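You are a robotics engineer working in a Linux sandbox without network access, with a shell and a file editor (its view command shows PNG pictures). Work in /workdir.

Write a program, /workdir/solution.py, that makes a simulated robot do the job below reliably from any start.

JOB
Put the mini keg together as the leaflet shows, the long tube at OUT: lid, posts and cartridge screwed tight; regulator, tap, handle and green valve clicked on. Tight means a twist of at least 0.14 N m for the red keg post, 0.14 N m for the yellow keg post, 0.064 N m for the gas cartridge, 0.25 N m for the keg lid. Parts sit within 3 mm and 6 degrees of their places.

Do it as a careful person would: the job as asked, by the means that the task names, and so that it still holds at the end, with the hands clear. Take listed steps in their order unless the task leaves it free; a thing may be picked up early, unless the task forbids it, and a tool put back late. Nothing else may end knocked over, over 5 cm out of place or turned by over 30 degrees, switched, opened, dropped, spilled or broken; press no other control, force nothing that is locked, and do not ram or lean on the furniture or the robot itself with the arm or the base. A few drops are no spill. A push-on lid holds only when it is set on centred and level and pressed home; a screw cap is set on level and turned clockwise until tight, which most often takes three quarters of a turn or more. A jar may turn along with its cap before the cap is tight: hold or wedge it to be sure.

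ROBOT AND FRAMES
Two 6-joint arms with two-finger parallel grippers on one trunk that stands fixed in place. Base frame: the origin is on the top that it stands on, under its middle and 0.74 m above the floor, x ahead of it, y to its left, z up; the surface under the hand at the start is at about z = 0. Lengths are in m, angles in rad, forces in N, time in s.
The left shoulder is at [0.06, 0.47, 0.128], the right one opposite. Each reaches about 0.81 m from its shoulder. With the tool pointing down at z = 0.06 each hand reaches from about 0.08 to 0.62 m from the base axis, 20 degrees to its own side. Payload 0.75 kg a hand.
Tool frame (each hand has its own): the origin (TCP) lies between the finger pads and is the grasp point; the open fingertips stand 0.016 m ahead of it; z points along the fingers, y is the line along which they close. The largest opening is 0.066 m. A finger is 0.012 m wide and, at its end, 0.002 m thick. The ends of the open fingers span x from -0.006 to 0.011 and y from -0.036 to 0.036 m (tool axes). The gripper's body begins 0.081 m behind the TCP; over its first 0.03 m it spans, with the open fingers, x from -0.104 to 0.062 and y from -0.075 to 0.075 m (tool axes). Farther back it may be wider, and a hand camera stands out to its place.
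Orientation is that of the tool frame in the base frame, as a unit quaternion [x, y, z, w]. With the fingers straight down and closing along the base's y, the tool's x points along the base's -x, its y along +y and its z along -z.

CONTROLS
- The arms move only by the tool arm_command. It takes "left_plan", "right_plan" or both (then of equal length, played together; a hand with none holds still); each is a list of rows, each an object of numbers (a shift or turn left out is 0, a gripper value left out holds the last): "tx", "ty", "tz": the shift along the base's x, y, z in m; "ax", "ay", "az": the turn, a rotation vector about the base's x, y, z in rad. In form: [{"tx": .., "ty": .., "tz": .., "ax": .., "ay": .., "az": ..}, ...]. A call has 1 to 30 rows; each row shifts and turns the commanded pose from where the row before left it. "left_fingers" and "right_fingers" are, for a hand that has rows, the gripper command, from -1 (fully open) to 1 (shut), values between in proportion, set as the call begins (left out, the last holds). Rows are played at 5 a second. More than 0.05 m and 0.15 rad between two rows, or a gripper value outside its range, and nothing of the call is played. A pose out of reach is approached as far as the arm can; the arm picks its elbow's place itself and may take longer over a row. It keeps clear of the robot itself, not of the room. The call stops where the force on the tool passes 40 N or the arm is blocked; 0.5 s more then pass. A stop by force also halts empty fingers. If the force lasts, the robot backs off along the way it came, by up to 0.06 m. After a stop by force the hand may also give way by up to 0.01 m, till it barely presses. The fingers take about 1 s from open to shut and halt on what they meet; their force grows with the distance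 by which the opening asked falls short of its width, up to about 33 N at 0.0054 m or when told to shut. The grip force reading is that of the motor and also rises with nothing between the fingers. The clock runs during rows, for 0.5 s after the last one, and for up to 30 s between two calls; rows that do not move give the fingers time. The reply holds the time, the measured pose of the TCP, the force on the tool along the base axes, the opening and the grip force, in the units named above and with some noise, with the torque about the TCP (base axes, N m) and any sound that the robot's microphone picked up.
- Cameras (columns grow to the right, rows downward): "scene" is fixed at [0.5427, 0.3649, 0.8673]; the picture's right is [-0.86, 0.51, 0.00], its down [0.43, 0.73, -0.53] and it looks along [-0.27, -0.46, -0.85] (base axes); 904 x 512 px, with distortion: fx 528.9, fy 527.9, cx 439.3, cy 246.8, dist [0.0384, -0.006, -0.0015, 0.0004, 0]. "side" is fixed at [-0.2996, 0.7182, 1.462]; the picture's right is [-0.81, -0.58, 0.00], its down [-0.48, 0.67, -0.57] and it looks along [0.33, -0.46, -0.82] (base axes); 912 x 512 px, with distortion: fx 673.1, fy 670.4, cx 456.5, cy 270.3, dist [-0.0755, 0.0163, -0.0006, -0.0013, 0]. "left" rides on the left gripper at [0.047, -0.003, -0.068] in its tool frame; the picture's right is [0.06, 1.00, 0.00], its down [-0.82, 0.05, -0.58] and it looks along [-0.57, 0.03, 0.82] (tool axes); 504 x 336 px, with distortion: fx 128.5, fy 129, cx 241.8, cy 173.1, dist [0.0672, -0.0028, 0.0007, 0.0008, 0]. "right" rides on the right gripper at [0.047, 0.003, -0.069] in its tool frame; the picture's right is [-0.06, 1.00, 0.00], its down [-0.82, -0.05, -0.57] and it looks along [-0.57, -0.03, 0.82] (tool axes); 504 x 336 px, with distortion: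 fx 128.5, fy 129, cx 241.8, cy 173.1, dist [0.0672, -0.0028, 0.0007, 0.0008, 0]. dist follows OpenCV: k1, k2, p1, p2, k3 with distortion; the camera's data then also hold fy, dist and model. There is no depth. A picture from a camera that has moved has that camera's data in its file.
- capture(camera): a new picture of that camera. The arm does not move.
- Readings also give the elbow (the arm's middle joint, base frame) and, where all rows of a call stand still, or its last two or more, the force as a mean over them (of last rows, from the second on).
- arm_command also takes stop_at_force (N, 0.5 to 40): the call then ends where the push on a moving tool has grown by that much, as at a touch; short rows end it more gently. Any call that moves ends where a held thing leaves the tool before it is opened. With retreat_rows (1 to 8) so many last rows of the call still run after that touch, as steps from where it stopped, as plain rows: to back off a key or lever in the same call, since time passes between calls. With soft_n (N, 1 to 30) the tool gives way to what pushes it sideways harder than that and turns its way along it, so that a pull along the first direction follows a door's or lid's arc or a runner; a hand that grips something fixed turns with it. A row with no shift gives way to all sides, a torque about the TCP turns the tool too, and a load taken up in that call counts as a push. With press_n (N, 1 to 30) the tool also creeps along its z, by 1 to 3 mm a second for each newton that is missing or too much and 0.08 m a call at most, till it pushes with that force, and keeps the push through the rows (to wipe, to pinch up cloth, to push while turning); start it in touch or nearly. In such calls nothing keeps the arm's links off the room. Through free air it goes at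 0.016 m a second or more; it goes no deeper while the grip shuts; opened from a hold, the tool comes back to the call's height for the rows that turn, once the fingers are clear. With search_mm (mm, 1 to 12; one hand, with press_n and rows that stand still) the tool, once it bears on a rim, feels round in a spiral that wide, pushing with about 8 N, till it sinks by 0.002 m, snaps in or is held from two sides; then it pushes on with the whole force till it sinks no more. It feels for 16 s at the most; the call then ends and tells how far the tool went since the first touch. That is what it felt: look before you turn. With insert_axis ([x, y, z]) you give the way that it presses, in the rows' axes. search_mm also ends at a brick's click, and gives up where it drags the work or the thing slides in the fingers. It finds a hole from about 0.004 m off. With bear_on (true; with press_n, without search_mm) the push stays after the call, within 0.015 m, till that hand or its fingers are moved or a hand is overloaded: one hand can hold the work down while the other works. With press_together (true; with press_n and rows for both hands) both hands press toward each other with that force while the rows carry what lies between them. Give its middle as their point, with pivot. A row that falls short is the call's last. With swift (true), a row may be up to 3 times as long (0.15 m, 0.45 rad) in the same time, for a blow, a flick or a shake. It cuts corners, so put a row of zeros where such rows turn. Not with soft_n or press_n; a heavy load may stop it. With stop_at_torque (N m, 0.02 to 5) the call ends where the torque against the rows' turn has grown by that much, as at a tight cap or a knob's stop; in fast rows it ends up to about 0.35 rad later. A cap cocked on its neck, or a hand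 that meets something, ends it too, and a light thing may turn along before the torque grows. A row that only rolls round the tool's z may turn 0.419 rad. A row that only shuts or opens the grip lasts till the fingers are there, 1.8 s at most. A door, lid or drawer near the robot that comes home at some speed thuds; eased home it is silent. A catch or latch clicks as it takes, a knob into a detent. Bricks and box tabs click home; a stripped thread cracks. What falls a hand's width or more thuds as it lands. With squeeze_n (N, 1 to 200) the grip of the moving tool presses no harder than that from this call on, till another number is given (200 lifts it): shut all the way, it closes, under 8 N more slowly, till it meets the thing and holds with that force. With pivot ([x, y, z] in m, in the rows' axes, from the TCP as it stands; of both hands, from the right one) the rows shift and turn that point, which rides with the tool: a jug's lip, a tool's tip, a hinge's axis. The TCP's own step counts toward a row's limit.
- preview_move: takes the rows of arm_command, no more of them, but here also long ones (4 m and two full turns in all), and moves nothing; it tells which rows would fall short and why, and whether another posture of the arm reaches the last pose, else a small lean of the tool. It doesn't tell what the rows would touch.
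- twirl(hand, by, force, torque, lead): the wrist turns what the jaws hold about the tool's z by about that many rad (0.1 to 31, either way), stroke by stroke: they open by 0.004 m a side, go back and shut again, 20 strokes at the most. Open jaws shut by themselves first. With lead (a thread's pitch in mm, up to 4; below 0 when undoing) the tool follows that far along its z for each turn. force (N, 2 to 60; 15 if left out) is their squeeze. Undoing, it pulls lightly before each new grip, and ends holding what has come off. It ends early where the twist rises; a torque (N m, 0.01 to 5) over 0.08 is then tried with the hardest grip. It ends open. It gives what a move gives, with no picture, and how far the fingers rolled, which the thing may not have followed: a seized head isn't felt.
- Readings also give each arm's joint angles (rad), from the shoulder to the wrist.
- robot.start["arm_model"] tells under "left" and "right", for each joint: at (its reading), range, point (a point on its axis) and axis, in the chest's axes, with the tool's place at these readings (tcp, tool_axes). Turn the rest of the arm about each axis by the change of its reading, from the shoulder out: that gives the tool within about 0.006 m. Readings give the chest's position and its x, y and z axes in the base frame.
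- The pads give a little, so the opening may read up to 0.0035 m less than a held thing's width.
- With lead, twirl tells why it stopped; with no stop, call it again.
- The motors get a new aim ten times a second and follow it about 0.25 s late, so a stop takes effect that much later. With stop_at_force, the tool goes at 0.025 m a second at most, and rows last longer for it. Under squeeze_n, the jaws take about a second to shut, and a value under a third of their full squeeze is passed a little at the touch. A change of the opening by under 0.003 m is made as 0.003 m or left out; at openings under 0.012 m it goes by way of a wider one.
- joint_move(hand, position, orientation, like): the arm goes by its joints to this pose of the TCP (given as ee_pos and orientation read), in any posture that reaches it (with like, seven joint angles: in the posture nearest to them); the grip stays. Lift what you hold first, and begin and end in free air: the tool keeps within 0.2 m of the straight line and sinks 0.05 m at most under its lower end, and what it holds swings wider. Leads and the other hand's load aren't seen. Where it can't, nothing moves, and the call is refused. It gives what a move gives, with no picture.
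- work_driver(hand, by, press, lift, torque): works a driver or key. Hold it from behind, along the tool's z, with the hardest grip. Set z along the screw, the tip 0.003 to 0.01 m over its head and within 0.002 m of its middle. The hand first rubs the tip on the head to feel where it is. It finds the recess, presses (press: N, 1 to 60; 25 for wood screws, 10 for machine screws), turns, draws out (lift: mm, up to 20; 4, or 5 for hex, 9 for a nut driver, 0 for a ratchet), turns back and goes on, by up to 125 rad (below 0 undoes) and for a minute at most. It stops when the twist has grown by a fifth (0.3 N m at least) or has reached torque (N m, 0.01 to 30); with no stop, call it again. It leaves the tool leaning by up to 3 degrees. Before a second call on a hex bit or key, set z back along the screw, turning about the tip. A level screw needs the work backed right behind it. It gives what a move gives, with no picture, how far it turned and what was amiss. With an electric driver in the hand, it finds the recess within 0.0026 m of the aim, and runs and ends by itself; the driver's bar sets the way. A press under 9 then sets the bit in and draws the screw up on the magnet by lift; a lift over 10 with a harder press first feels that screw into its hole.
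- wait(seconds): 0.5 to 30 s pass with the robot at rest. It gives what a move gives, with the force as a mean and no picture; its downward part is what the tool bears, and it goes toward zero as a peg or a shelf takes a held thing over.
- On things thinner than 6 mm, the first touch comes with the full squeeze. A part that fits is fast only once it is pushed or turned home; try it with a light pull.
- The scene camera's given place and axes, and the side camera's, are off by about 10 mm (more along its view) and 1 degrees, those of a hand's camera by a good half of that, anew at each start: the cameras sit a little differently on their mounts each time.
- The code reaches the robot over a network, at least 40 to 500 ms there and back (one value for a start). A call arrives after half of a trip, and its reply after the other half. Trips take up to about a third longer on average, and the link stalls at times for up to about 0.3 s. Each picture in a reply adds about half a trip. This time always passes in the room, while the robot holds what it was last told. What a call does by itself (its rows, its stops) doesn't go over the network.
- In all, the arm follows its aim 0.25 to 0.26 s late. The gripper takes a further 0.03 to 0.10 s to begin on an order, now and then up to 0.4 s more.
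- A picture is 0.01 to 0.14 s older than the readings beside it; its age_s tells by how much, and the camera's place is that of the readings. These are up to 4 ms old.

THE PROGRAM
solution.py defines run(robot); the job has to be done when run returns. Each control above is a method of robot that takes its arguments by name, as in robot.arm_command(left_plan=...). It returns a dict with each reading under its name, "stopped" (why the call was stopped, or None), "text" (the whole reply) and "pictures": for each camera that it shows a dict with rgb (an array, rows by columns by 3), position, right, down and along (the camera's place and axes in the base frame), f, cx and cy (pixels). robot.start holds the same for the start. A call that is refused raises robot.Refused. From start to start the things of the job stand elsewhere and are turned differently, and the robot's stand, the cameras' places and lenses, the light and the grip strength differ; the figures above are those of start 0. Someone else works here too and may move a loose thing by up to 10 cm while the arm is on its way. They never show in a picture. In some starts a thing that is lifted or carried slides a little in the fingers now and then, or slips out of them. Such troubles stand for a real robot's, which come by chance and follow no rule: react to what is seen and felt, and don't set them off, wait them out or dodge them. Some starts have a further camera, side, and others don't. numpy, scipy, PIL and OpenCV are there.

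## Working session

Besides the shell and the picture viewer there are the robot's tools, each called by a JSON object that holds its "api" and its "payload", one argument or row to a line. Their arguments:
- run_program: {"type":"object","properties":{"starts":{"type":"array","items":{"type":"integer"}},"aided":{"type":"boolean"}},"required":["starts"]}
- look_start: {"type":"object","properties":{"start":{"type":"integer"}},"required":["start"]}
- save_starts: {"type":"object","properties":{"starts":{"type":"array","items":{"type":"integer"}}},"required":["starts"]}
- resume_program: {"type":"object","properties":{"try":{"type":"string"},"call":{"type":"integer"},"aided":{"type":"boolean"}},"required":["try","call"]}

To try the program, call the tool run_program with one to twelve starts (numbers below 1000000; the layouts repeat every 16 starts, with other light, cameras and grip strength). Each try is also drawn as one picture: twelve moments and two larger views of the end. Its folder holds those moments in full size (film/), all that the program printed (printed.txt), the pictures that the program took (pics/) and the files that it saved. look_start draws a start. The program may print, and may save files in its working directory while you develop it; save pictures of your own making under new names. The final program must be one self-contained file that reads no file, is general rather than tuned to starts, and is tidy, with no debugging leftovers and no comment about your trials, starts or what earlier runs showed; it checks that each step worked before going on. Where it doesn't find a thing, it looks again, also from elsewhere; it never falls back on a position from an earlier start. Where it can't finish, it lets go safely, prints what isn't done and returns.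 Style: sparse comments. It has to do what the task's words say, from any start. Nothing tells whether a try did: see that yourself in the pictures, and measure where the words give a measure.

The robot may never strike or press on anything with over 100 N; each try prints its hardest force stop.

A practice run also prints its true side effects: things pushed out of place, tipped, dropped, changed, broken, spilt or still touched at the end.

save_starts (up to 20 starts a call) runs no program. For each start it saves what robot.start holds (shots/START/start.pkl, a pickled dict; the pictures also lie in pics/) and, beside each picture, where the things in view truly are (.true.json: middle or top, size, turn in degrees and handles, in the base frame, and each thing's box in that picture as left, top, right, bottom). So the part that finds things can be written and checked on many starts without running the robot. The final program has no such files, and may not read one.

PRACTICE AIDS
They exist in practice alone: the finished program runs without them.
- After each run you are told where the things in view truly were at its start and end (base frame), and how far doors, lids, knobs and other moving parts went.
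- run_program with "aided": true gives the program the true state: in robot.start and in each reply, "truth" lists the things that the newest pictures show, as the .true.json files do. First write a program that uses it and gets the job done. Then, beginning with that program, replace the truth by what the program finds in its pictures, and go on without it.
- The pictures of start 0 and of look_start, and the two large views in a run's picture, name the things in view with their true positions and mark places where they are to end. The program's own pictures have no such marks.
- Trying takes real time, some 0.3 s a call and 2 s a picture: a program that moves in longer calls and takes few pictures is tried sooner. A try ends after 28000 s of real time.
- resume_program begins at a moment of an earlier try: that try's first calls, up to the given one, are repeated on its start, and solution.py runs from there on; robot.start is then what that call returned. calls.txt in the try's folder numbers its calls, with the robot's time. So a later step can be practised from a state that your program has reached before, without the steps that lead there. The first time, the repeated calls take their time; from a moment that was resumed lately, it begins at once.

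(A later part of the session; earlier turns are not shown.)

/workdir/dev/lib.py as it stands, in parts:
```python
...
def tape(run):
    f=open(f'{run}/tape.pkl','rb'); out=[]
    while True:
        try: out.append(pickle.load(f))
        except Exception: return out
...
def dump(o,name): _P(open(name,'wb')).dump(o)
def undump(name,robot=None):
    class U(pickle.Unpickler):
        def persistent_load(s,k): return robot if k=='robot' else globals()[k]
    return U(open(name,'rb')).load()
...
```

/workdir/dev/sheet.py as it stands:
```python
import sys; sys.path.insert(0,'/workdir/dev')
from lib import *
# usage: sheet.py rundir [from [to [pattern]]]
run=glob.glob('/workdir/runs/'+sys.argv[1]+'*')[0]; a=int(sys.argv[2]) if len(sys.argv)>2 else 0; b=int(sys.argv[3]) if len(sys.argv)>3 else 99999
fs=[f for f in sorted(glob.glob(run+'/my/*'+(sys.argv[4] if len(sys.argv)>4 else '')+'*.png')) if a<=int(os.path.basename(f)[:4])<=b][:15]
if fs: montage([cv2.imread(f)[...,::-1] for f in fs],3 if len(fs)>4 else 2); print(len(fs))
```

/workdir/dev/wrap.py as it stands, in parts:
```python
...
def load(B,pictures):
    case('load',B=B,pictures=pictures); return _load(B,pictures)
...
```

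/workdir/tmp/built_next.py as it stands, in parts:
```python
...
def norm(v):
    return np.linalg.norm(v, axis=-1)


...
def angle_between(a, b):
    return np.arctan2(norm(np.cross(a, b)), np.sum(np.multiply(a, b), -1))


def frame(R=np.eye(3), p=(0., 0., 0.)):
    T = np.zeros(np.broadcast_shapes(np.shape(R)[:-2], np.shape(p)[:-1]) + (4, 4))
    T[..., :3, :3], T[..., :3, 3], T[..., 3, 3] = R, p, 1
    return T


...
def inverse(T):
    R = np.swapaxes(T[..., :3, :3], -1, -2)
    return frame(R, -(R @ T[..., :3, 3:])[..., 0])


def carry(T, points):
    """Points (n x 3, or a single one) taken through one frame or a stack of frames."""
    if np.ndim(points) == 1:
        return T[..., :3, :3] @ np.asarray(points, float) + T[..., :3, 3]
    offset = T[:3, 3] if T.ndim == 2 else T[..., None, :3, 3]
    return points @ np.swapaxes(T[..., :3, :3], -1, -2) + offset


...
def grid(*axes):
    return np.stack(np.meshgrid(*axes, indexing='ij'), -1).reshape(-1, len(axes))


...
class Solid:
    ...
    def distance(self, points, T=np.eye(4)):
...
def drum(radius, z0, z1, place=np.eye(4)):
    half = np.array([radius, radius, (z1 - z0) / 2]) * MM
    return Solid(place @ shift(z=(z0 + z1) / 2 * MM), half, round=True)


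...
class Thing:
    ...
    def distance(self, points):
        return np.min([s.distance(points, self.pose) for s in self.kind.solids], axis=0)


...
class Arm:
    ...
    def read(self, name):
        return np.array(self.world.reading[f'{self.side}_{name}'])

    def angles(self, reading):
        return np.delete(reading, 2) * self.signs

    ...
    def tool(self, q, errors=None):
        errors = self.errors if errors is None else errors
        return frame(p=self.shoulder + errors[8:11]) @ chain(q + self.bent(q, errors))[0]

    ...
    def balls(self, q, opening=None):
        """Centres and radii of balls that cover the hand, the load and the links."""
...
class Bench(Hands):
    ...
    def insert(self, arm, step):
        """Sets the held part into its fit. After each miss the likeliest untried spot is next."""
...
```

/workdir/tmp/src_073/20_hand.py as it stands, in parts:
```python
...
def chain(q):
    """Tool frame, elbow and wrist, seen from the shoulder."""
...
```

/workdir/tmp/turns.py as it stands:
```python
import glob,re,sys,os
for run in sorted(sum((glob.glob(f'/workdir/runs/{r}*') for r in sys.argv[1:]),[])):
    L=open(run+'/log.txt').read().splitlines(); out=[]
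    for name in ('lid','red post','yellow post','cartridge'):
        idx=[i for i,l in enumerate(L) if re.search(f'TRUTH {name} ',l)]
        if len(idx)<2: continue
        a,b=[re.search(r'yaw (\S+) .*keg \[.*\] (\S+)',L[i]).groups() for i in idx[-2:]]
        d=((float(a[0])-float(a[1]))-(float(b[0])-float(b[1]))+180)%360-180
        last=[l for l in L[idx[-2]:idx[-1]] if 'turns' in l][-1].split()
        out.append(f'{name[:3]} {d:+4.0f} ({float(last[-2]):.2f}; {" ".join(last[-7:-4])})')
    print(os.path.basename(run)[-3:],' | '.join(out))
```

```bash
cd /workdir; sed -i "s/        last=\[l for l in L\[idx\[-2\]:idx\[-1\]\] if 'turns' in l\]\[-1\].split()/        last=[l for l in L[idx[-2]:idx[-1]] if 'turns' in l]\n        if not last: continue\n        last=last[-1].split()/" tmp/turns.py; python tmp/turns.py 075 | cut -c1-220; cat > tmp/say.py <<'E'
import sys; sys.path.insert(0,'/workdir/dev')
from lib import *
run=glob.glob('/workdir/runs/'+sys.argv[1]+'*')[0]; T=tape(run)
for i in map(int,sys.argv[2:]):
    n,k,r=T[i]; side='left' if 'left_plan' in k or k.get('hand')=='left' else 'right'
    print(i,n,len(k.get(side+'_plan',[])),r[side+'_ee_pos'],r[side+'_joint angles'],r[side+'_wrist_force'],[l for l in r.get('text','').split('\n') if not l.startswith(('left_','right_','clock','chest','right joints','left joints'))])
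E
python tmp/say.py 075_start124 1367 1369 1371 1372 1385 1402 1416 651 653 | cut -c1-600
```

```text
122 lid   +6 (2.09; 42/4 18/4 S80/4) | red   +2 (3.08; 6/11 26/10 47/10) | yel   -2 (3.08; 17/4 23/0 34/4) | car  +13 (3.20; 1/3 20/0 19/0)
123 lid  +19 (2.10; 2/9 23/10 66/6) | red  +14 (3.13; 16/9 15/6 46/4) | yel   +1 (3.04; 13/6 31/4 41/2) | car   -7 (2.99; 2/3 11/4 11/3)
124 lid   -2 (2.06; 3/10 25/5 S74/1) | red   +0 (3.04; 16/0 25/3 45/7) | yel   -2 (3.04; 3/6 24/6 28/6) | car  +15 (3.10; 6/0 14/5 19/6)
125 lid  +20 (2.10; 4/1 23/5 S89/6) | red  +14 (3.08; 17/6 26/8 44/1) | yel   +0 (3.00; 10/7 27/8 26/6) | car   -4 (3.02; 1185 stroke 15/11)
126 lid  +19 (2.07; 6/2 6/9 S76/1) | red   +1 (3.05; 796 stroke S41/6) | yel   +2 (3.12; 20/10 2/3 S45/6) | car   +0 (3.16; 8/11 21/11 17/7)
127 lid   -2 (2.03; 4/2 5/10 S74/5) | red   -4 (3.00; 8/4 25/4 27/10) | yel   +2 (3.04; 15/-1 28/0 26/-3) | car   -3 (3.05; 5/2 8/0 20/5)
129 lid  +14 (2.11; S40/2 28/-1 S92/2) | red  +15 (3.08; 14/5 29/0 39/-0) | yel   +1 (3.03; 21/-0 28/1 36/-3) | car   +8 (3.07; 2/-11 12/-9 14/-12)
130 lid   -1 (2.02; 5/6 4/10 S79/7) | red  +16 (3.08; 19/1 27/1 35/7) | yel   +1 (3.13; 20/5 8/9 S40/0) | car   +0 (3.00; 10/1 18/1 19/0)
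131 lid  +19 (2.15; 33/7 64/3 63/8) | red   -1 (3.04; 9/10 27/4 28/10) | yel   +0 (3.08; 20/6 31/5 31/7) | car  +15 (3.06; 5/5 10/6 20/4)
132 lid   +5 (2.06; 9/1 22/1 S78/4) | red  +15 (3.12; 19/5 23/8 40/4) | yel   +0 (3.07; 16/0 25/-0 34/-0) | car   +0 (3.08; 10/2 17/2 11/4)
1367 arm_command 21 [0.2411, -0.3578, 0.0553] [-0.002, -0.024, 0.0, 2.442, 0.641, 1.237, 0.627] [1.0, 0.1, 2.1] ['stops so far: 1, the hardest at 48 N']
1369 arm_command 8 [0.2003, -0.3656, 0.039] [-0.038, -0.084, 0.0, 2.599, 0.639, 1.169, 0.541] [1.5, -0.6, 2.0] ['stops so far: 1, the hardest at 48 N']
1371 arm_command 6 [0.2001, -0.3656, 0.0389] [-0.038, -0.084, 0.0, 2.599, 0.639, 1.169, 0.541] [0.5, -0.1, 1.4] ["right hand out of reach, approached as far as the arm can: row 1 (row 1: the arm would meet the robot's body; short by 0.005 m and 0.0 rad)", 'stops so far: 1, the hardest at 48 N']
1372 arm_command 2 [0.2, -0.3656, 0.0389] [-0.038, -0.084, 0.0, 2.601, 0.639, 1.169, 0.541] [1.4, -0.5, 1.8] ['stops so far: 1, the hardest at 48 N']
1385 arm_command 30 [0.149, -0.351, 0.0839] [1.052, -0.265, 0.0, 2.428, -0.094, 1.396, 0.906] [1.2, 0.9, 1.6] ["right hand out of reach, approached as far as the arm can: row 11 (row 11: the arm would meet the robot's body; short by 0.001 m and 0.07 rad)", 'stops so far: 1, the hardest at 48 N']
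1402 arm_command 6 [0.2004, -0.3648, 0.0394] [-0.035, -0.079, 0.0, 2.595, 0.641, 1.175, 0.543] [1.4, -0.4, 2.0] ["right hand out of reach, approached as far as the arm can: row 1 (row 1: the arm would meet the robot's body; short by 0.005 m and 0.0 rad)", 'stops so far: 1, the hardest at 48 N']
1416 arm_command 30 [0.1489, -0.3513, 0.0835] [1.061, -0.262, 0.0, 2.428, -0.101, 1.398, 0.93] [0.5, -1.5, 1.4] ["right hand out of reach, approached as far as the arm can: row 11 (row 11: the arm would meet the robot's body; short by 0.002 m and 0.087 rad)", 'stops so far: 1, the hardest at 48 N']
651 arm_command 6 [0.2687, -0.2181, 0.0412] [1.063, -0.023, 0.0, 2.342, -0.534, 0.632, -1.897] [-1.1, -3.6, 0.3] []
653 arm_command 6 [0.2723, -0.2146, 0.0349] [1.056, -0.002, 0.0, 2.347, -0.565, 0.586, -1.873] [-1.2, -0.6, 0.4] ['stops so far: 1, the hardest at 48 N', 'stopped in row 6 (right hand): the force on the tool passed its limit at 48 N (the readings are from after the stop); the commanded pose is now the measured one']
```

```bash
cd /workdir; grep "turns" runs/075_start123/log.txt | tail -4 | cut -c1-220; cat > tmp/guard2.py <<'E'
import sys; sys.path.insert(0,'/workdir/dev')
from lib import *
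import pickle
out=[]; free=[]
for run in sorted(glob.glob('/workdir/runs/0[5-9]*')):
    if not os.path.exists(run+'/tape.pkl'): continue
    try: T=tape(run)
    except Exception: continue
    for i,(n,k,r) in enumerate(T):
        if n!='arm_command' or 'text' not in r: continue
        side='left' if 'left_plan' in k else 'right'
        rec=(os.path.basename(run),i,side,r[side+'_joint angles'],r[side+'_ee_pos'],r[side+'_opening'],[l for l in r['text'].split('\n') if 'would meet' in l])
        (out if rec[-1] else free).append(rec)
pickle.dump((out,free),open('/workdir/tmp/guard.pkl','wb')); print(len(out),len(free))
E
timeout 580 python tmp/guard2.py
```

```text
1118 stroke 2/4 1/7 0/8 2/9 1/11 3/4 4/2 2/7 0/12 0/1 16.80 turns 0.79 False
1137 stroke 1/4 6/7 0/5 3/6 1/8 3/7 4/6 0/10 2/2 1/10 16.80 turns 1.58 False
1156 stroke 5/3 3/7 6/5 2/6 -2/6 6/6 5/10 -1/-1 -2/8 3/10 16.40 turns 2.37 False
1175 stroke 5/2 4/10 -1/5 3/8 3/5 -2/6 -2/6 -1/5 2/3 11/4 11/3 16.80 turns 2.99 True
12 51156
```

```bash
cd /workdir; cat > tmp/guard3.py <<'E'
import sys; sys.path.insert(0,'/workdir/dev')
from lib import *
import pickle
out,free=pickle.load(open('/workdir/tmp/guard.pkl','rb'))
S=undump('/workdir/runs/075_start124/state0.pkl'); w=S['w']; A={a.side:a for a in w.arms}
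for a in w.arms: a.errors=a.errors*0
def feat(side,qs,op):
    arm=A[side]; q=np.array([arm.angles(x) for x in qs]); c,r=arm.balls(q,op); n=len(r)-9
    rad=norm((c-arm.shoulder)[...,:2])[:,:n]; z=c[:,:n,2]
    foot=frame(p=arm.shoulder*[1,1,0])
    d1=(drum(112,0,22,foot).distance(c[:,:n])-r[:n]).min(1); d2=(drum(65,0,150,foot).distance(c[:,:n])-r[:n])
    k=d2.argmin(1); i=np.arange(len(q))
    return d1,d2.min(1),rad[i,k],z[i,k],r[k],q
for o in out:
    f=feat(o[2],[o[3]],o[5]); print(o[0],o[1],o[2],np.round(o[4],3),np.round(f[5][0],2),'plate %.0f col %.0f rad %.0f z %.0f r %.0f'%tuple(x[0]*1e3 for x in f[:5]),o[6][0][66:140])
for side in A:
    F=[f for f in free if f[2]==side and norm((np.array(f[4])-A[side].shoulder)[:2])<0.24]
    if not F: continue
    f=feat(side,[x[3] for x in F],0.04); k=np.argsort(f[1])[:25]
    for j in k: print('free',F[j][0],F[j][1],side,np.round(F[j][4],3),np.round(f[5][j],2),'plate %.0f col %.0f rad %.0f z %.0f r %.0f'%tuple(x[j]*1e3 for x in f[:5]))
E
python tmp/guard3.py | cut -c1-220
```

```text
050_start73 104 right [ 0.195 -0.388  0.065] [ 0.74 -0.29  2.5  -0.16  1.23  1.83] plate 35 col 46 rad 126 z 170 r 18 row 7: the arm would meet the robot's body; short by 0.001 m and 0.122 rad
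050_start73 107 right [ 0.195 -0.388  0.064] [ 0.73 -0.29  2.5  -0.15  1.23  1.75] plate 36 col 46 rad 126 z 170 r 18 row 1: the arm would meet the robot's body; short by 0.001 m and 0.052 rad
062_start85 1241 right [ 0.173 -0.324  0.026] [ 0.23 -0.05  2.63  0.72  1.07  0.94] plate 34 col 42 rad 125 z 112 r 18 row 1: the arm would meet the robot's body; short by 0.007 m and 0.017 rad
062_start85 1242 right [ 0.173 -0.324  0.026] [ 0.23 -0.05  2.63  0.72  1.07  0.94] plate 34 col 42 rad 125 z 112 r 18 row 1: the arm would meet the robot's body; short by 0.007 m and 0.017 rad
063_start89 102 right [ 0.205 -0.407  0.068] [ 0.13 -0.23  2.47  0.24  1.29 -1.58] plate 43 col 46 rad 111 z 120 r 0 (row 13: the arm would meet the robot's body; short by 0.0 m and 0.052 rad
063_start89 105 right [ 0.202 -0.404  0.069] [ 0.21 -0.27  2.48  0.18  1.28 -1.95] plate 39 col 46 rad 111 z 124 r 0 row 5: the arm would meet the robot's body; short by 0.001 m and 0.122 rad
066_start105 110 right [ 0.187 -0.376  0.065] [ 1.06 -0.2   2.49 -0.34  1.31  2.67] plate 29 col 45 rad 110 z 122 r 0 row 4: the arm would meet the robot's body; short by 0.002 m and 0.105 rad
073_start121 107 right [ 0.196 -0.387  0.063] [ 0.71 -0.3   2.51 -0.14  1.21  1.88] plate 34 col 45 rad 126 z 167 r 18 row 7: the arm would meet the robot's body; short by 0.003 m and 0.122 rad
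075_start124 1371 right [ 0.2   -0.366  0.039] [-0.04 -0.08  2.6   0.64  1.17  0.54] plate 35 col 41 rad 124 z 110 r 18 row 1: the arm would meet the robot's body; short by 0.005 m and 0.0 rad)
075_start124 1385 right [ 0.149 -0.351  0.084] [ 1.05 -0.26  2.43 -0.09  1.4   0.91] plate 56 col 59 rad 124 z 79 r 0 (row 11: the arm would meet the robot's body; short by 0.001 m and 0.07 ra
075_start124 1402 right [ 0.2   -0.365  0.039] [-0.04 -0.08  2.6   0.64  1.18  0.54] plate 35 col 42 rad 125 z 110 r 18 row 1: the arm would meet the robot's body; short by 0.005 m and 0.0 rad)
075_start124 1416 right [ 0.149 -0.351  0.084] [ 1.06 -0.26  2.43 -0.1   1.4   0.93] plate 55 col 58 rad 123 z 79 r 0 (row 11: the arm would meet the robot's body; short by 0.002 m and 0.087 r
free 064_start98 101 right [ 0.191 -0.366  0.07 ] [ 1.21 -0.38  2.6  -0.48  1.18  2.26] plate 44 col 27 rad 110 z 153 r 18
free 075_start124 1358 right [ 0.147 -0.332  0.074] [ 0.46 -0.37  2.59  0.48  1.22 -2.31] plate 45 col 28 rad 110 z 156 r 18
free 073_start121 187 right [ 0.205 -0.384  0.039] [ 0.56 -0.38  2.64 -0.02  0.91 -1.5 ] plate 33 col 29 rad 112 z 135 r 18
free 063_start92 108 right [ 0.151 -0.336  0.084] [ 1.1  -0.55  2.58 -0.11  1.13  1.79] plate 54 col 29 rad 103 z 179 r 18
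free 073_start121 181 right [ 0.206 -0.382  0.027] [ 0.56 -0.34  2.66 -0.03  0.84 -1.48] plate 30 col 30 rad 113 z 123 r 18
free 073_start121 183 right [ 0.206 -0.382  0.016] [ 0.56 -0.3   2.68 -0.02  0.79 -1.5 ] plate 26 col 30 rad 113 z 112 r 18
free 073_start121 184 right [ 0.206 -0.382  0.016] [ 0.56 -0.3   2.68 -0.02  0.79 -1.5 ] plate 26 col 30 rad 113 z 112 r 18
free 062_start84 109 right [ 0.197 -0.366  0.072] [ 0.11 -0.38  2.6   0.5   1.17 -2.26] plate 51 col 30 rad 113 z 155 r 18
free 073_start121 185 right [ 0.206 -0.382  0.016] [ 0.56 -0.3   2.68 -0.02  0.79 -1.5 ] plate 26 col 30 rad 113 z 112 r 18
free 073_start121 179 right [ 0.206 -0.382  0.043] [ 0.57 -0.39  2.63 -0.03  0.93 -1.48] plate 36 col 31 rad 114 z 139 r 18
free 066_start105 185 right [ 0.207 -0.381  0.016] [ 0.56 -0.3   2.68 -0.03  0.79 -1.49] plate 26 col 31 rad 114 z 112 r 18
free 073_start121 186 right [ 0.206 -0.382  0.016] [ 0.56 -0.3   2.68 -0.02  0.79 -1.5 ] plate 27 col 31 rad 114 z 112 r 18
free 050_start73 183 right [ 0.207 -0.382  0.016] [ 0.56 -0.3   2.68 -0.02  0.79 -1.5 ] plate 26 col 31 rad 114 z 112 r 18
free 066_start105 186 right [ 0.206 -0.381  0.016] [ 0.57 -0.3   2.68 -0.03  0.79 -1.48] plate 27 col 31 rad 114 z 112 r 18
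free 063_start89 181 right [ 0.207 -0.382  0.016] [ 0.56 -0.3   2.67 -0.02  0.79 -1.5 ] plate 27 col 31 rad 114 z 113 r 18
free 050_start73 184 right [ 0.207 -0.382  0.04 ] [ 0.56 -0.38  2.63 -0.03  0.92 -1.5 ] plate 35 col 31 rad 114 z 136 r 18
free 050_start73 180 right [ 0.206 -0.382  0.025] [ 0.56 -0.33  2.66 -0.02  0.85 -1.5 ] plate 29 col 31 rad 114 z 122 r 18
free 066_start105 180 right [ 0.207 -0.382  0.043] [ 0.57 -0.39  2.63 -0.03  0.94 -1.48] plate 36 col 31 rad 114 z 140 r 18
free 063_start89 174 right [ 0.207 -0.381  0.044] [ 0.56 -0.4   2.63 -0.02  0.93 -1.49] plate 37 col 31 rad 114 z 140 r 18
free 066_start105 187 right [ 0.206 -0.381  0.039] [ 0.57 -0.38  2.63 -0.02  0.92 -1.49] plate 35 col 31 rad 114 z 136 r 18
free 075_start132 113 right [ 0.199 -0.362  0.07 ] [ 0.13 -0.37  2.6   0.51  1.15 -2.26] plate 51 col 31 rad 114 z 152 r 18
free 066_start105 182 right [ 0.207 -0.381  0.027] [ 0.56 -0.33  2.66 -0.02  0.85 -1.49] plate 31 col 32 rad 115 z 123 r 18
free 063_start89 178 right [ 0.208 -0.381  0.026] [ 0.56 -0.33  2.66 -0.03  0.84 -1.5 ] plate 31 col 32 rad 115 z 123 r 18
free 050_start73 181 right [ 0.208 -0.382  0.016] [ 0.56 -0.3   2.67 -0.02  0.79 -1.5 ] plate 28 col 32 rad 115 z 113 r 18
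free 050_start73 182 right [ 0.207 -0.382  0.016] [ 0.56 -0.3   2.67 -0.02  0.79 -1.5 ] plate 28 col 32 rad 115 z 113 r 18
free 064_start101 526 left [0.152 0.286 0.062] [-1.31 -0.3   2.5   0.24  1.01 -1.76] plate 74 col 64 rad 147 z 157 r 18
free 064_start101 528 left [0.17  0.278 0.064] [-0.9  -0.44  2.61 -0.25  0.75  0.69] plate 97 col 80 rad 160 z 123 r 15
free 064_start101 543 left [0.155 0.317 0.042] [-1.08 -0.16  2.46  0.07  1.12  0.46] plate 45 col 81 rad 161 z 128 r 15
free 064_start101 542 left [0.157 0.316 0.017] [-1.08 -0.08  2.49  0.08  1.01  0.44] plate 46 col 83 rad 163 z 104 r 15
free 064_start101 541 left [0.157 0.316 0.017] [-1.08 -0.08  2.49  0.08  1.01  0.44] plate 47 col 83 rad 163 z 104 r 15
free 064_start101 539 left [0.156 0.313 0.017] [-1.09 -0.08  2.48  0.07  1.01  0.43] plate 49 col 84 rad 164 z 103 r 15
free 064_start101 540 left [0.156 0.313 0.017] [-1.09 -0.08  2.48  0.07  1.01  0.43] plate 49 col 84 rad 164 z 104 r 15
free 064_start101 538 left [0.156 0.312 0.025] [-1.09 -0.1   2.47  0.06  1.05  0.43] plate 50 col 85 rad 165 z 112 r 15
free 066_start103 173 left [0.134 0.257 0.078] [-1.48 -0.26  2.41  0.32  1.07 -1.96] plate 100 col 86 rad 167 z 169 r 18
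free 075_start124 711 left [0.13  0.311 0.183] [-0.85 -0.56  2.26 -0.27  1.56 -1.16] plate 151 col 87 rad 146 z 180 r 0
free 064_start101 536 left [0.156 0.31  0.026] [-1.09 -0.1   2.46  0.06  1.05  0.43] plate 53 col 87 rad 167 z 112 r 15
free 064_start101 534 left [0.155 0.304 0.045] [-1.1  -0.14  2.42  0.05  1.13  0.43] plate 57 col 90 rad 170 z 131 r 15
free 050_start71 167 left [0.13  0.252 0.089] [-1.5  -0.28  2.38  0.32  1.12 -1.96] plate 107 col 91 rad 170 z 179 r 18
free 063_start87 177 left [0.151 0.265 0.083] [-1.02 -0.45  2.54 -0.2   0.87  0.89] plate 104 col 92 rad 172 z 174 r 18
free 066_start103 171 left [0.175 0.279 0.06 ] [-0.67 -0.08  2.36 -0.44  1.2  -0.74] plate 91 col 103 rad 186 z 144 r 18
free 050_start71 165 left [0.183 0.278 0.072] [-0.66 -0.09  2.32 -0.42  1.24 -0.76] plate 99 col 109 rad 191 z 156 r 18
free 064_start101 530 left [0.164 0.263 0.066] [-0.88 -0.15  2.35 -0.3   1.12  2.45] plate 101 col 113 rad 195 z 153 r 18
free 064_start101 532 left [0.196 0.298 0.063] [-0.98 -0.1   2.31  0.09  1.2   0.56] plate 88 col 121 rad 186 z 124 r 0
free 074_start121 374 left [0.127 0.267 0.179] [-1.01 -0.33  2.12 -0.26  1.59 -0.65] plate 162 col 123 rad 184 z 179 r 0
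free 074_start121 248 left [0.127 0.268 0.18 ] [-1.01 -0.33  2.11 -0.26  1.6  -0.65] plate 163 col 123 rad 184 z 180 r 0
free 074_start121 433 left [0.128 0.267 0.18 ] [-1.   -0.32  2.11 -0.26  1.6  -0.64] plate 163 col 123 rad 184 z 180 r 0
free 074_start121 189 left [0.128 0.268 0.18 ] [-1.   -0.33  2.11 -0.26  1.6  -0.64] plate 163 col 123 rad 184 z 180 r 0
free 074_start121 306 left [0.129 0.266 0.18 ] [-1.   -0.32  2.1  -0.26  1.6  -0.65] plate 165 col 126 rad 187 z 181 r 0
free 050_start74 932 left [0.16  0.266 0.172] [-0.84 -0.33  2.14 -0.31  1.5  -1.17] plate 164 col 133 rad 191 z 193 r 0
free 061_start76 264 left [0.17  0.265 0.17 ] [-0.85 -0.34  2.14 -0.27  1.46 -1.13] plate 165 col 137 rad 194 z 194 r 0
```

```bash
cd /workdir; cat > tmp/guard4.py <<'E'
import sys; sys.path.insert(0,'/workdir/dev')
from lib import *
import pickle
out,free=pickle.load(open('/workdir/tmp/guard.pkl','rb'))
S=undump('/workdir/runs/075_start124/state0.pkl'); w=S['w']; A={a.side:a for a in w.arms}; arm=A['right']
F=[f for f in free if f[2]=='right' and norm((np.array(f[4])-arm.shoulder)[:2])<0.25 and f[4][2]<0.2]
To=chain(np.array([arm.angles(o[3]) for o in out]))[0]; Tf=chain(np.array([arm.angles(o[3]) for o in F]))[0]
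for T,o in zip(To,out): print(o[0],o[1],'base in tool',np.round(carry(inverse(T),np.array([0,0,-0.02]))*1e3),np.round(carry(inverse(T),np.array([0,0,-0.1]))*1e3))
P=grid(np.arange(-.13,.09,.01),np.arange(0,.09,.01),np.arange(-.22,.02,.01)); res=[]
def dist(T,h):
    X=np.minimum.reduce([ (lambda c:np.hypot(norm(c[...,:2]),np.maximum(c[...,2]-h,0)))(carry(T,P*[1,s,1])) for s in(1,-1)])
    return X
for h in (-0.1,-0.06,-0.03,0,0.03):
    do,df=dist(To,h),dist(Tf,h); thr=np.sort(do,0)[-3]
    bad=(df<thr).sum(0); k=np.argsort(bad+1e3*do.std(0))[:3]
    for j in k: print(h,np.round(P[j]*1e3),'thr %.0f'%(thr[j]*1e3),'free inside',bad[j],'of',len(F),np.round(do[:,j]*1e3))
E
python tmp/guard4.py | cut -c1-220; sed -n '/^def hand_balls/,/^def /p' src/20_hand.py; grep -n "BODY_BALLS" -A4 src/20_hand.py | head -30
```

```text
050_start73 104 base in tool [  -5. -163.   -1.] [  11. -143.   75.]
050_start73 107 base in tool [   8. -164.   -1.] [  22. -142.   75.]
062_start85 1241 base in tool [ -41. -178.  -86.] [ -90. -159.  -25.]
062_start85 1242 base in tool [ -41. -178.  -86.] [ -90. -159.  -25.]
063_start89 102 base in tool [ 57. 153.   8.] [ 72. 122.  81.]
063_start89 105 base in tool [-15. 160.   8.] [  6. 139.  82.]
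066_start105 110 base in tool [ -89. -137.    0.] [ -47. -139.   69.]
073_start121 107 base in tool [ -17. -165.   -5.] [  -1. -147.   71.]
075_start124 1371 base in tool [  37. -174.  -61.] [ -16. -175.   -1.]
075_start124 1385 base in tool [108. -99.  36.] [ 93. -69. 109.]
075_start124 1402 base in tool [  36. -175.  -61.] [ -17. -175.   -1.]
075_start124 1416 base in tool [ 107. -100.   36.] [ 92. -69. 108.]
-0.1 [ -0.   0. -20.] thr 177 free inside 62 of 846 [172. 172. 183. 183. 174. 172. 171. 173. 176. 173. 177. 173.]
-0.1 [-10.   0. -10.] thr 176 free inside 63 of 846 [168. 168. 179. 179. 173. 167. 164. 168. 175. 171. 176. 171.]
-0.1 [-10.  10.   0.] thr 165 free inside 63 of 846 [154. 155. 171. 171. 161. 153. 151. 155. 165. 161. 165. 160.]
-0.06 [-20.   0. -20.] thr 174 free inside 49 of 846 [165. 167. 174. 174. 174. 164. 156. 165. 175. 173. 176. 173.]
-0.06 [ -0.   0. -40.] thr 175 free inside 55 of 846 [172. 172. 181. 181. 174. 172. 171. 173. 175. 172. 175. 172.]
-0.06 [ -0.  10. -30.] thr 165 free inside 59 of 846 [158. 158. 173. 173. 161. 158. 159. 159. 164. 161. 165. 161.]
-0.03 [ -0.  10. -50.] thr 166 free inside 45 of 846 [162. 162. 172. 172. 165. 162. 163. 163. 165. 166. 166. 165.]
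-0.03 [ -0.  20. -40.] thr 155 free inside 49 of 846 [149. 149. 163. 163. 153. 149. 152. 150. 155. 155. 155. 155.]
-0.03 [ -0.   0. -50.] thr 176 free inside 51 of 846 [171. 171. 181. 181. 174. 171. 171. 172. 175. 171. 176. 171.]
0 [ -0.  10. -60.] thr 167 free inside 50 of 846 [164. 164. 171. 171. 167. 164. 166. 165. 166. 166. 167. 166.]
0 [ -0.  20. -50.] thr 156 free inside 50 of 846 [152. 152. 162. 162. 155. 152. 155. 152. 155. 156. 156. 156.]
0 [ -0.   0. -60.] thr 177 free inside 54 of 846 [174. 174. 181. 181. 176. 174. 174. 174. 176. 172. 177. 172.]
0.03 [ -0.  20. -50.] thr 156 free inside 51 of 846 [152. 152. 162. 162. 155. 152. 155. 152. 155. 156. 156. 156.]
0.03 [ -0.  10. -60.] thr 167 free inside 57 of 846 [164. 164. 171. 171. 167. 164. 166. 165. 166. 166. 167. 166.]
0.03 [ -0.   0. -60.] thr 177 free inside 59 of 846 [174. 174. 181. 181. 176. 174. 174. 174. 176. 172. 177. 172.]
def hand_balls(opening):
    points = both_fingers(finger_corners((16, 10, 2, -8, -20, -37, -52, -70)), opening)
    return np.vstack([np.c_[points, np.zeros(len(points))], BODY_BALLS])


def hand_hulls(opening):
21:BODY_BALLS = np.array(
22-    [(0, y, -95, 18) for y in range(-60, 61, 20)] + [(0, 0, z, 36) for z in (-125, -160, -195)]
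23-    + [(50, 0, -76, 15), (46, 0, -94, 13), (28, 0, -104, 14), (-45, 0, -135, 20)]
24-    + [(x, y, z, 18) for x, z in ((-74, -102), (-92, -104), (-92, -128)) for y in (-10, 10)]) * MM
25-
--
40:    return np.vstack([np.c_[points, np.zeros(len(points))], BODY_BALLS])
41-
42-
43-def hand_hulls(opening):
44-    """What the hand hides from another camera."""
```

```bash
cd /workdir; awk '$1>=407 && $1<=660' runs/075_start131/log.txt | grep -v " keg 0" | cut -c1-190 | head -70; python dev/sheet.py 075_start131 415 520
```

```text
 407 SHORT [-0.5 -1.7 -4.0] 13.00
 407 SAVED 3 t 813.60
 407 ==== short tube left cost 1.17 lean 37.50 depth -3.00 at [-0.0 -0.0 35.0] yaw 225.00
 410 fit 0.77 0.69 [-1.9 0.4 -2.3 -0.4 -0.4 0.1]
 410 room 16.01 -2.50
 413 fit 0.65 0.57 [-0.3 0.1 0.6 -0.2 0.1 -0.1]
 413 room 15.67 -2.50
 415 fit 0.62 0.57 [0.5 -0.1 0.9 -0.9 0.3 -4.8]
 415 room 16.07 -2.50
 419 shut 8.50 12.00 33.30
 421 load 1 0.42 [-0.1 0.0 -0.6 -0.9 4.5 0.7] slid 0.52 [-4.8 0.1 2.2 3.1 261.2 7.4] 8.50
 422 watch 4.70 [0.0 -137.7 116.0] 92.44
 426 load 2 0.28 [-0.0 -0.1 -1.3 5.6 -10.6 -4.0] slid 0.43 [-6.0 -0.1 3.0 -6.4 260.2 -21.6] 8.30
 426 SLID
 429 load 2 0.33 [-1.2 -0.2 0.9 7.0 17.5 -8.9] slid 0.33 [-1.2 0.0 -0.0 4.1 273.0 11.9] 8.30
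 429 upright 13.81
 463 touch s5.6/0.3/0.7 s5.2/0.2/0.7 3.4/-0.4/0.6 s3.0/-0.8/0.6 2.9/0.1/0.7 2.2/0.4/0.9 s2.0/0.5/0.9 s0.9/-0.2/0.7 0.9/0.4/0.7 s0.9/0.4/0.7 s0.7/0.2/0.8 0.7/0.9/0.9 s0.7/0.8/0.9 s0.7/0.6/0.8
 463 try [0.0 0.0] from [-0.7 1.0 40.6] to [0.3 0.6 34.6] mouth 34.00 [-1.2 4.2 7.5] False
 466 load 2 0.37 [-0.9 -0.2 0.2 8.2 13.2 -8.2] slid 0.37 [-1.1 -0.2 0.5 8.1 20.1 -8.9] 8.00
 484 touch s4.7/-0.2/0.8 s4.5/-0.1/0.8 1.9/-1.5/0.5 1.8/-0.8/0.8 s1.4/-0.7/0.8 1.0/-0.1/0.8 s0.9/-0.5/0.2 -0.1/-0.1/0.4 -3.0/-1.0/1.3 -4.9/-1.6/1.4 False
 485 try [-0.2 -0.2] from [-0.6 0.4 39.5] to [0.2 0.2 22.0] mouth 34.00 [1.0 -0.4 1.4] True
 487 load 2 0.22 [-1.0 -0.0 0.6 1.5 -9.1 -1.4] slid 0.31 [-1.8 -0.0 -3.5 -1.9 263.5 -7.7] 7.40
 487 SLID
 487 IN seen [-3.6 9.6 26.9]
 491 load 2 0.27 [-0.4 -0.1 0.2 4.2 40.9 -7.8] slid 0.40 [-0.1 -0.1 -3.9 15.2 -85.8 2.5] 7.40
 491 SLID
 491 upright 6.66
 507 touch 4.2/1.5/0.3 0.6/-0.5/1.3 0.6/0.0/1.1 s0.3/-0.2/1.1 s1.0/-0.3/1.0 1.0/0.5/1.0 s1.0/0.5/1.0 s0.9/0.3/1.1 0.9/0.9/1.2 s-1.3/-0.1/0.8 -1.3/0.7/0.7 -3.5/0.1/1.0 False
 509 try [-0.2 -0.5] from [-0.1 -0.7 38.1] to [-0.3 0.4 22.1] mouth 34.00 [-1.6 6.0 2.3] True
 511 load 2 0.24 [-0.5 0.0 0.4 -0.4 3.0 0.4] slid 0.32 [-1.6 0.1 -4.1 2.2 254.0 6.1] 7.40
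 511 SLID
 511 IN seen [-4.0 9.9 26.0]
 515 load 2 0.27 [-0.2 -0.0 0.2 2.0 17.4 -2.5] slid 0.44 [-7.3 0.0 2.9 -0.2 226.2 -2.1] 7.10
 515 SLID
 515 upright 18.48
 550 touch s5.8/0.5/0.3 5.3/1.2/0.5 4.3/1.3/1.3 s3.8/1.1/1.7 s2.8/0.5/1.0 2.8/1.2/1.0 s2.7/1.0/1.0 s2.4/1.0/0.9 1.7/1.0/1.4 s1.6/1.0/1.4 s1.5/0.9/1.2 1.6/1.5/1.0 s0.5/0.6/1.1 s0.8/0.6/1.0 1.
 550 try [-0.2 -0.8] from [-0.9 -1.8 40.8] to [0.7 -0.8 34.3] mouth 34.00 [-0.1 3.2 5.4] False
 553 load 2 0.34 [0.9 -0.1 -1.9 1.5 13.8 -1.5] slid 0.36 [-4.6 -0.1 -0.5 0.2 109.8 -6.5] 7.10
 553 upright 12.51
 577 touch s3.2/-1.5/0.8 s3.3/-1.6/0.5 3.5/-0.9/0.9 s2.7/-0.9/0.4 2.5/-0.2/0.5 2.3/0.3/0.4 2.2/0.9/0.4 -0.1/0.1/0.1 -0.1/0.9/0.1 -0.1/1.6/0.2 -0.3/1.9/0.8 -0.2/2.2/0.9 s-0.2/2.2/0.9 s-0.3/2.
 577 try [-0.8 -0.8] from [-0.2 -1.2 40.9] to [-0.5 -1.7 33.7] mouth 34.00 [-1.1 3.3 5.2] False
 587 load 2 0.22 [0.3 0.0 1.4 1.0 -14.4 -0.6] slid 0.38 [1.4 0.0 -6.9 3.8 280.6 9.2] 7.10
 587 SLID
 587 upright 15.72
 607 touch s6.1/0.7/0.5 4.1/0.7/0.7 1.8/-0.3/0.7 s1.8/-0.3/0.7 s1.9/-0.4/0.8 1.8/0.2/0.7 s1.4/-0.1/0.6 s0.6/-0.6/0.5 0.7/0.2/0.6 -1.7/-0.2/1.0 -1.7/0.5/1.0 -1.8/1.2/1.0 -2.0/1.6/0.9 -5.4/0.7
 614 try [-1.0 0.0] from [-1.7 0.9 38.4] to [-0.7 -2.5 23.7] mouth 34.00 [-2.0 4.2 6.9] True
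 616 load 2 0.32 [0.3 -0.0 -1.2 -3.9 -24.0 1.5] slid 0.41 [-0.3 0.0 -4.5 2.3 265.5 1.5] 7.10
 616 IN seen [7.1 -16.7 22.8]
 617 TROUBLE the short tube does not go in
 628 load 1 0.43 [-0.1 -0.1 0.4 6.9 -2.5 -5.1] slid 0.69 [-7.7 -0.1 1.0 -3.6 215.5 -16.2] 6.70
 628 SLID
 640 look short tube [139.4 218.8 20.8] 0.44 0.36 [164.3 220.6 6.5] 0.09 err [-4, 1, 2] tilt 86
 640 ==== short tube left cost 4.75 lean -67.50 depth 13.50 at [0.0 -0.0 25.0] yaw 75.00
 642 fit 0.30 0.29 [0.4 1.9 0.4 -0.0 -0.2 62.2]
 642 room 1.90 -2.50
 644 fit 0.26 0.27 [-0.5 -0.7 -0.4 -0.0 -0.4 51.7]
 644 TROUBLE the short tube is not where it was
 656 look short tube [164.4 221.8 6.4] 0.39 0.35 [164.5 220.6 6.6] 0.09 err [-4, 1, 2] tilt 86
 656 SEARCH short tube
15
```

View /workdir/tmp/a.png

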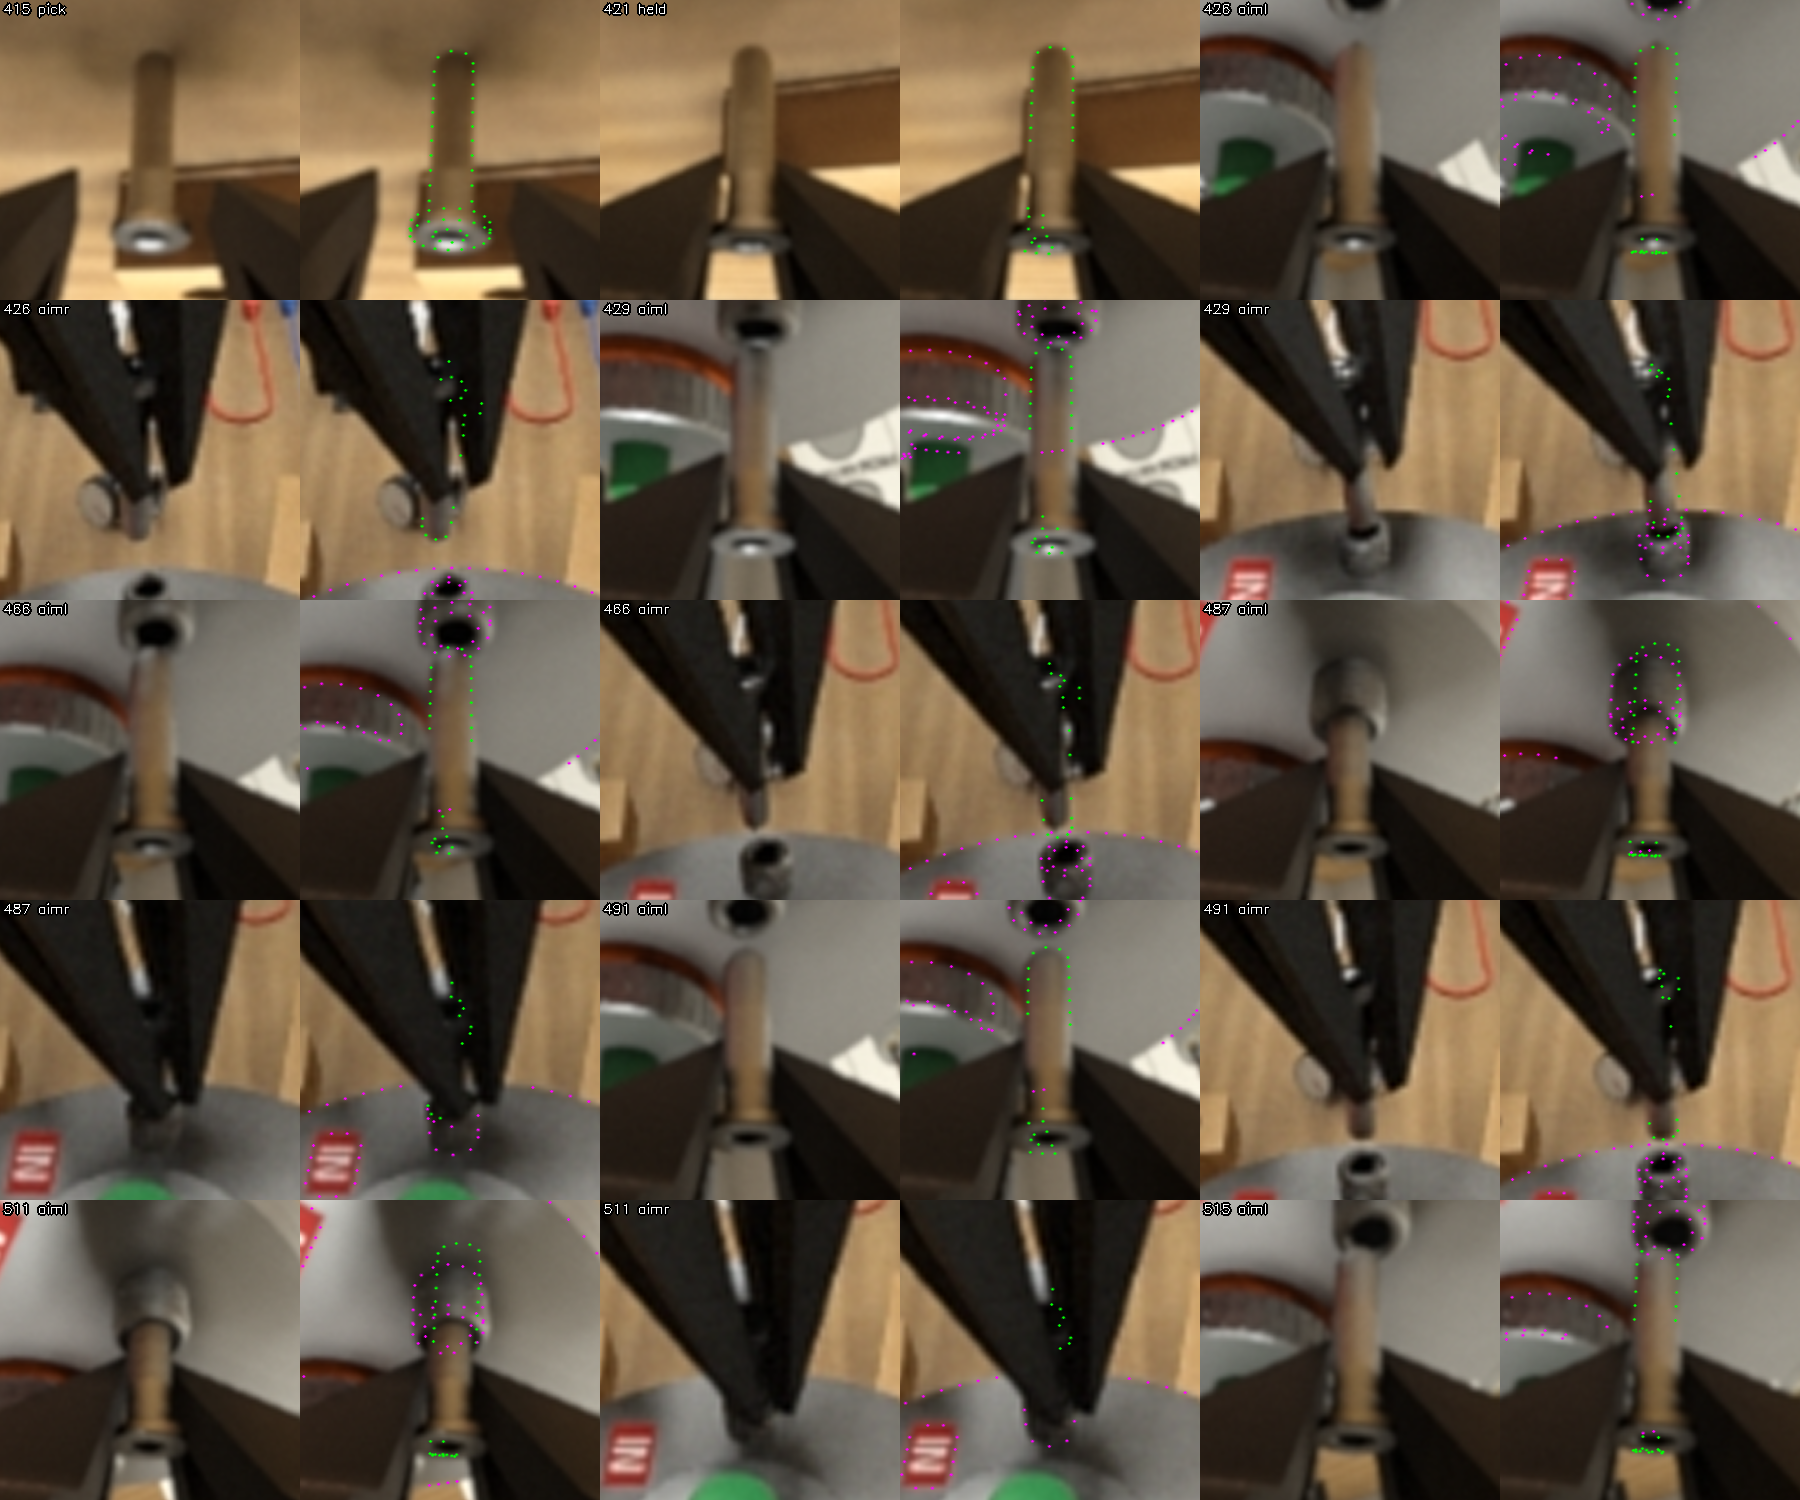

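```bash
cd /workdir; cat > tmp/slidstat.py <<'E'
import glob,re,sys,os,pickle
import numpy as np
sys.path.insert(0,'/workdir/dev')
from lib import *
name=sys.argv[1]; tn={'short tube':'short dip tube','long tube':'long dip tube','poppet':'poppet valve'}[name]
for run in sorted(glob.glob('/workdir/runs/06[2-9]*')+glob.glob('/workdir/runs/07*')):
    if not os.path.exists(run+'/log.txt'): continue
    L=open(run+'/log.txt').read().splitlines(); cur=None
    for i,l in enumerate(L):
        if '====' in l: cur=l
        if cur and f'==== {name}' in cur and ' load 2 ' in l:
            nxt=' '.join(L[i+1:i+3]); slid='SLID' in L[i+1]; ins='IN seen' in nxt
            if not slid: continue
            n=int(l.split()[0]); f=f'{run}/cases/{n:04}_load.pkl'
            t=''
            if os.path.exists(f):
                S=undump(f); arm=S['pictures'][-1].arm; T=S['pictures'][-1].tool@arm.plan.grip
                tt=[x for x in S['truth'] if x['name']==tn and x['centre'][2]>.1]
                t=f"plan tilt {angle_between(T[:3,2],UP)/DEG:.0f} true {[round(x['tilt']) for x in tt]}"
            print(os.path.basename(run)[:3],os.path.basename(run)[9:],l[:110],t,'IN' if ins else '',re.findall(r'IN seen.*?\]',nxt))
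E
timeout 580 python tmp/slidstat.py "short tube" | cut -c1-220
```

```text
063 90  400 load 2 0.38 [0.0 -0.2 -0.6 12.8 -4.6 -15.4] slid 0.57 [-1.4 -0.3 -1.6 -3.6 89.4 -21.3] 9.40 plan tilt 1 true [1]  []
063 90  476 load 2 0.40 [-0.1 -0.2 -0.4 7.3 3.9 -11.8] slid 0.58 [-1.1 -0.2 -2.2 -1.8 80.5 -15.3] 9.40 plan tilt 1 true [2]  []
064 101  396 load 2 0.41 [-0.6 -0.0 0.0 7.8 -17.6 -4.1] slid 0.59 [1.4 -0.2 -3.4 22.4 -80.7 1.4] 7.20 plan tilt 1 true [2]  []
066 106  435 load 2 0.33 [-0.6 0.1 0.3 -1.7 25.1 3.2] slid 0.50 [-2.1 0.0 2.2 0.5 99.2 4.6] 9.80 plan tilt 2 true [3] IN ['IN seen [0.4 2.1 22.3]']
066 107  457 load 2 0.21 [0.6 -0.0 -1.5 1.1 14.7 -0.6] slid 0.45 [-3.2 -0.0 4.5 0.8 105.6 -1.1] 9.60 plan tilt 2 true [3] IN ['IN seen [0.7 -1.4 16.8]']
075 126  403 load 2 0.39 [-0.6 -0.0 0.4 1.3 27.1 -1.6] slid 0.60 [1.7 -0.2 -4.6 -1.4 -18.6 0.5] 11.60 plan tilt 0 true [0]  []
075 129  427 load 2 0.32 [-0.7 0.0 -0.4 -0.3 2.4 0.5] slid 0.50 [-0.8 0.0 0.0 -0.3 25.3 0.3] 8.20 plan tilt 0 true [3] IN ['IN seen [0.7 -1.0 22.6]']
075 131  426 load 2 0.28 [-0.0 -0.1 -1.3 5.6 -10.6 -4.0] slid 0.43 [-6.0 -0.1 3.0 -6.4 260.2 -21.6] 8.30 plan tilt 0 true [1]  []
075 131  487 load 2 0.22 [-1.0 -0.0 0.6 1.5 -9.1 -1.4] slid 0.31 [-1.8 -0.0 -3.5 -1.9 263.5 -7.7] 7.40 plan tilt 0 true [4] IN ['IN seen [-3.6 9.6 26.9]']
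075 131  491 load 2 0.27 [-0.4 -0.1 0.2 4.2 40.9 -7.8] slid 0.40 [-0.1 -0.1 -3.9 15.2 -85.8 2.5] 7.40 plan tilt 2 true [6]  []
075 131  511 load 2 0.24 [-0.5 0.0 0.4 -0.4 3.0 0.4] slid 0.32 [-1.6 0.1 -4.1 2.2 254.0 6.1] 7.40 plan tilt 8 true [3] IN ['IN seen [-4.0 9.9 26.0]']
075 131  515 load 2 0.27 [-0.2 -0.0 0.2 2.0 17.4 -2.5] slid 0.44 [-7.3 0.0 2.9 -0.2 226.2 -2.1] 7.10 plan tilt 6 true [1]  []
075 131  587 load 2 0.22 [0.3 0.0 1.4 1.0 -14.4 -0.6] slid 0.38 [1.4 0.0 -6.9 3.8 280.6 9.2] 7.10 plan tilt 0 true [4]  []
```

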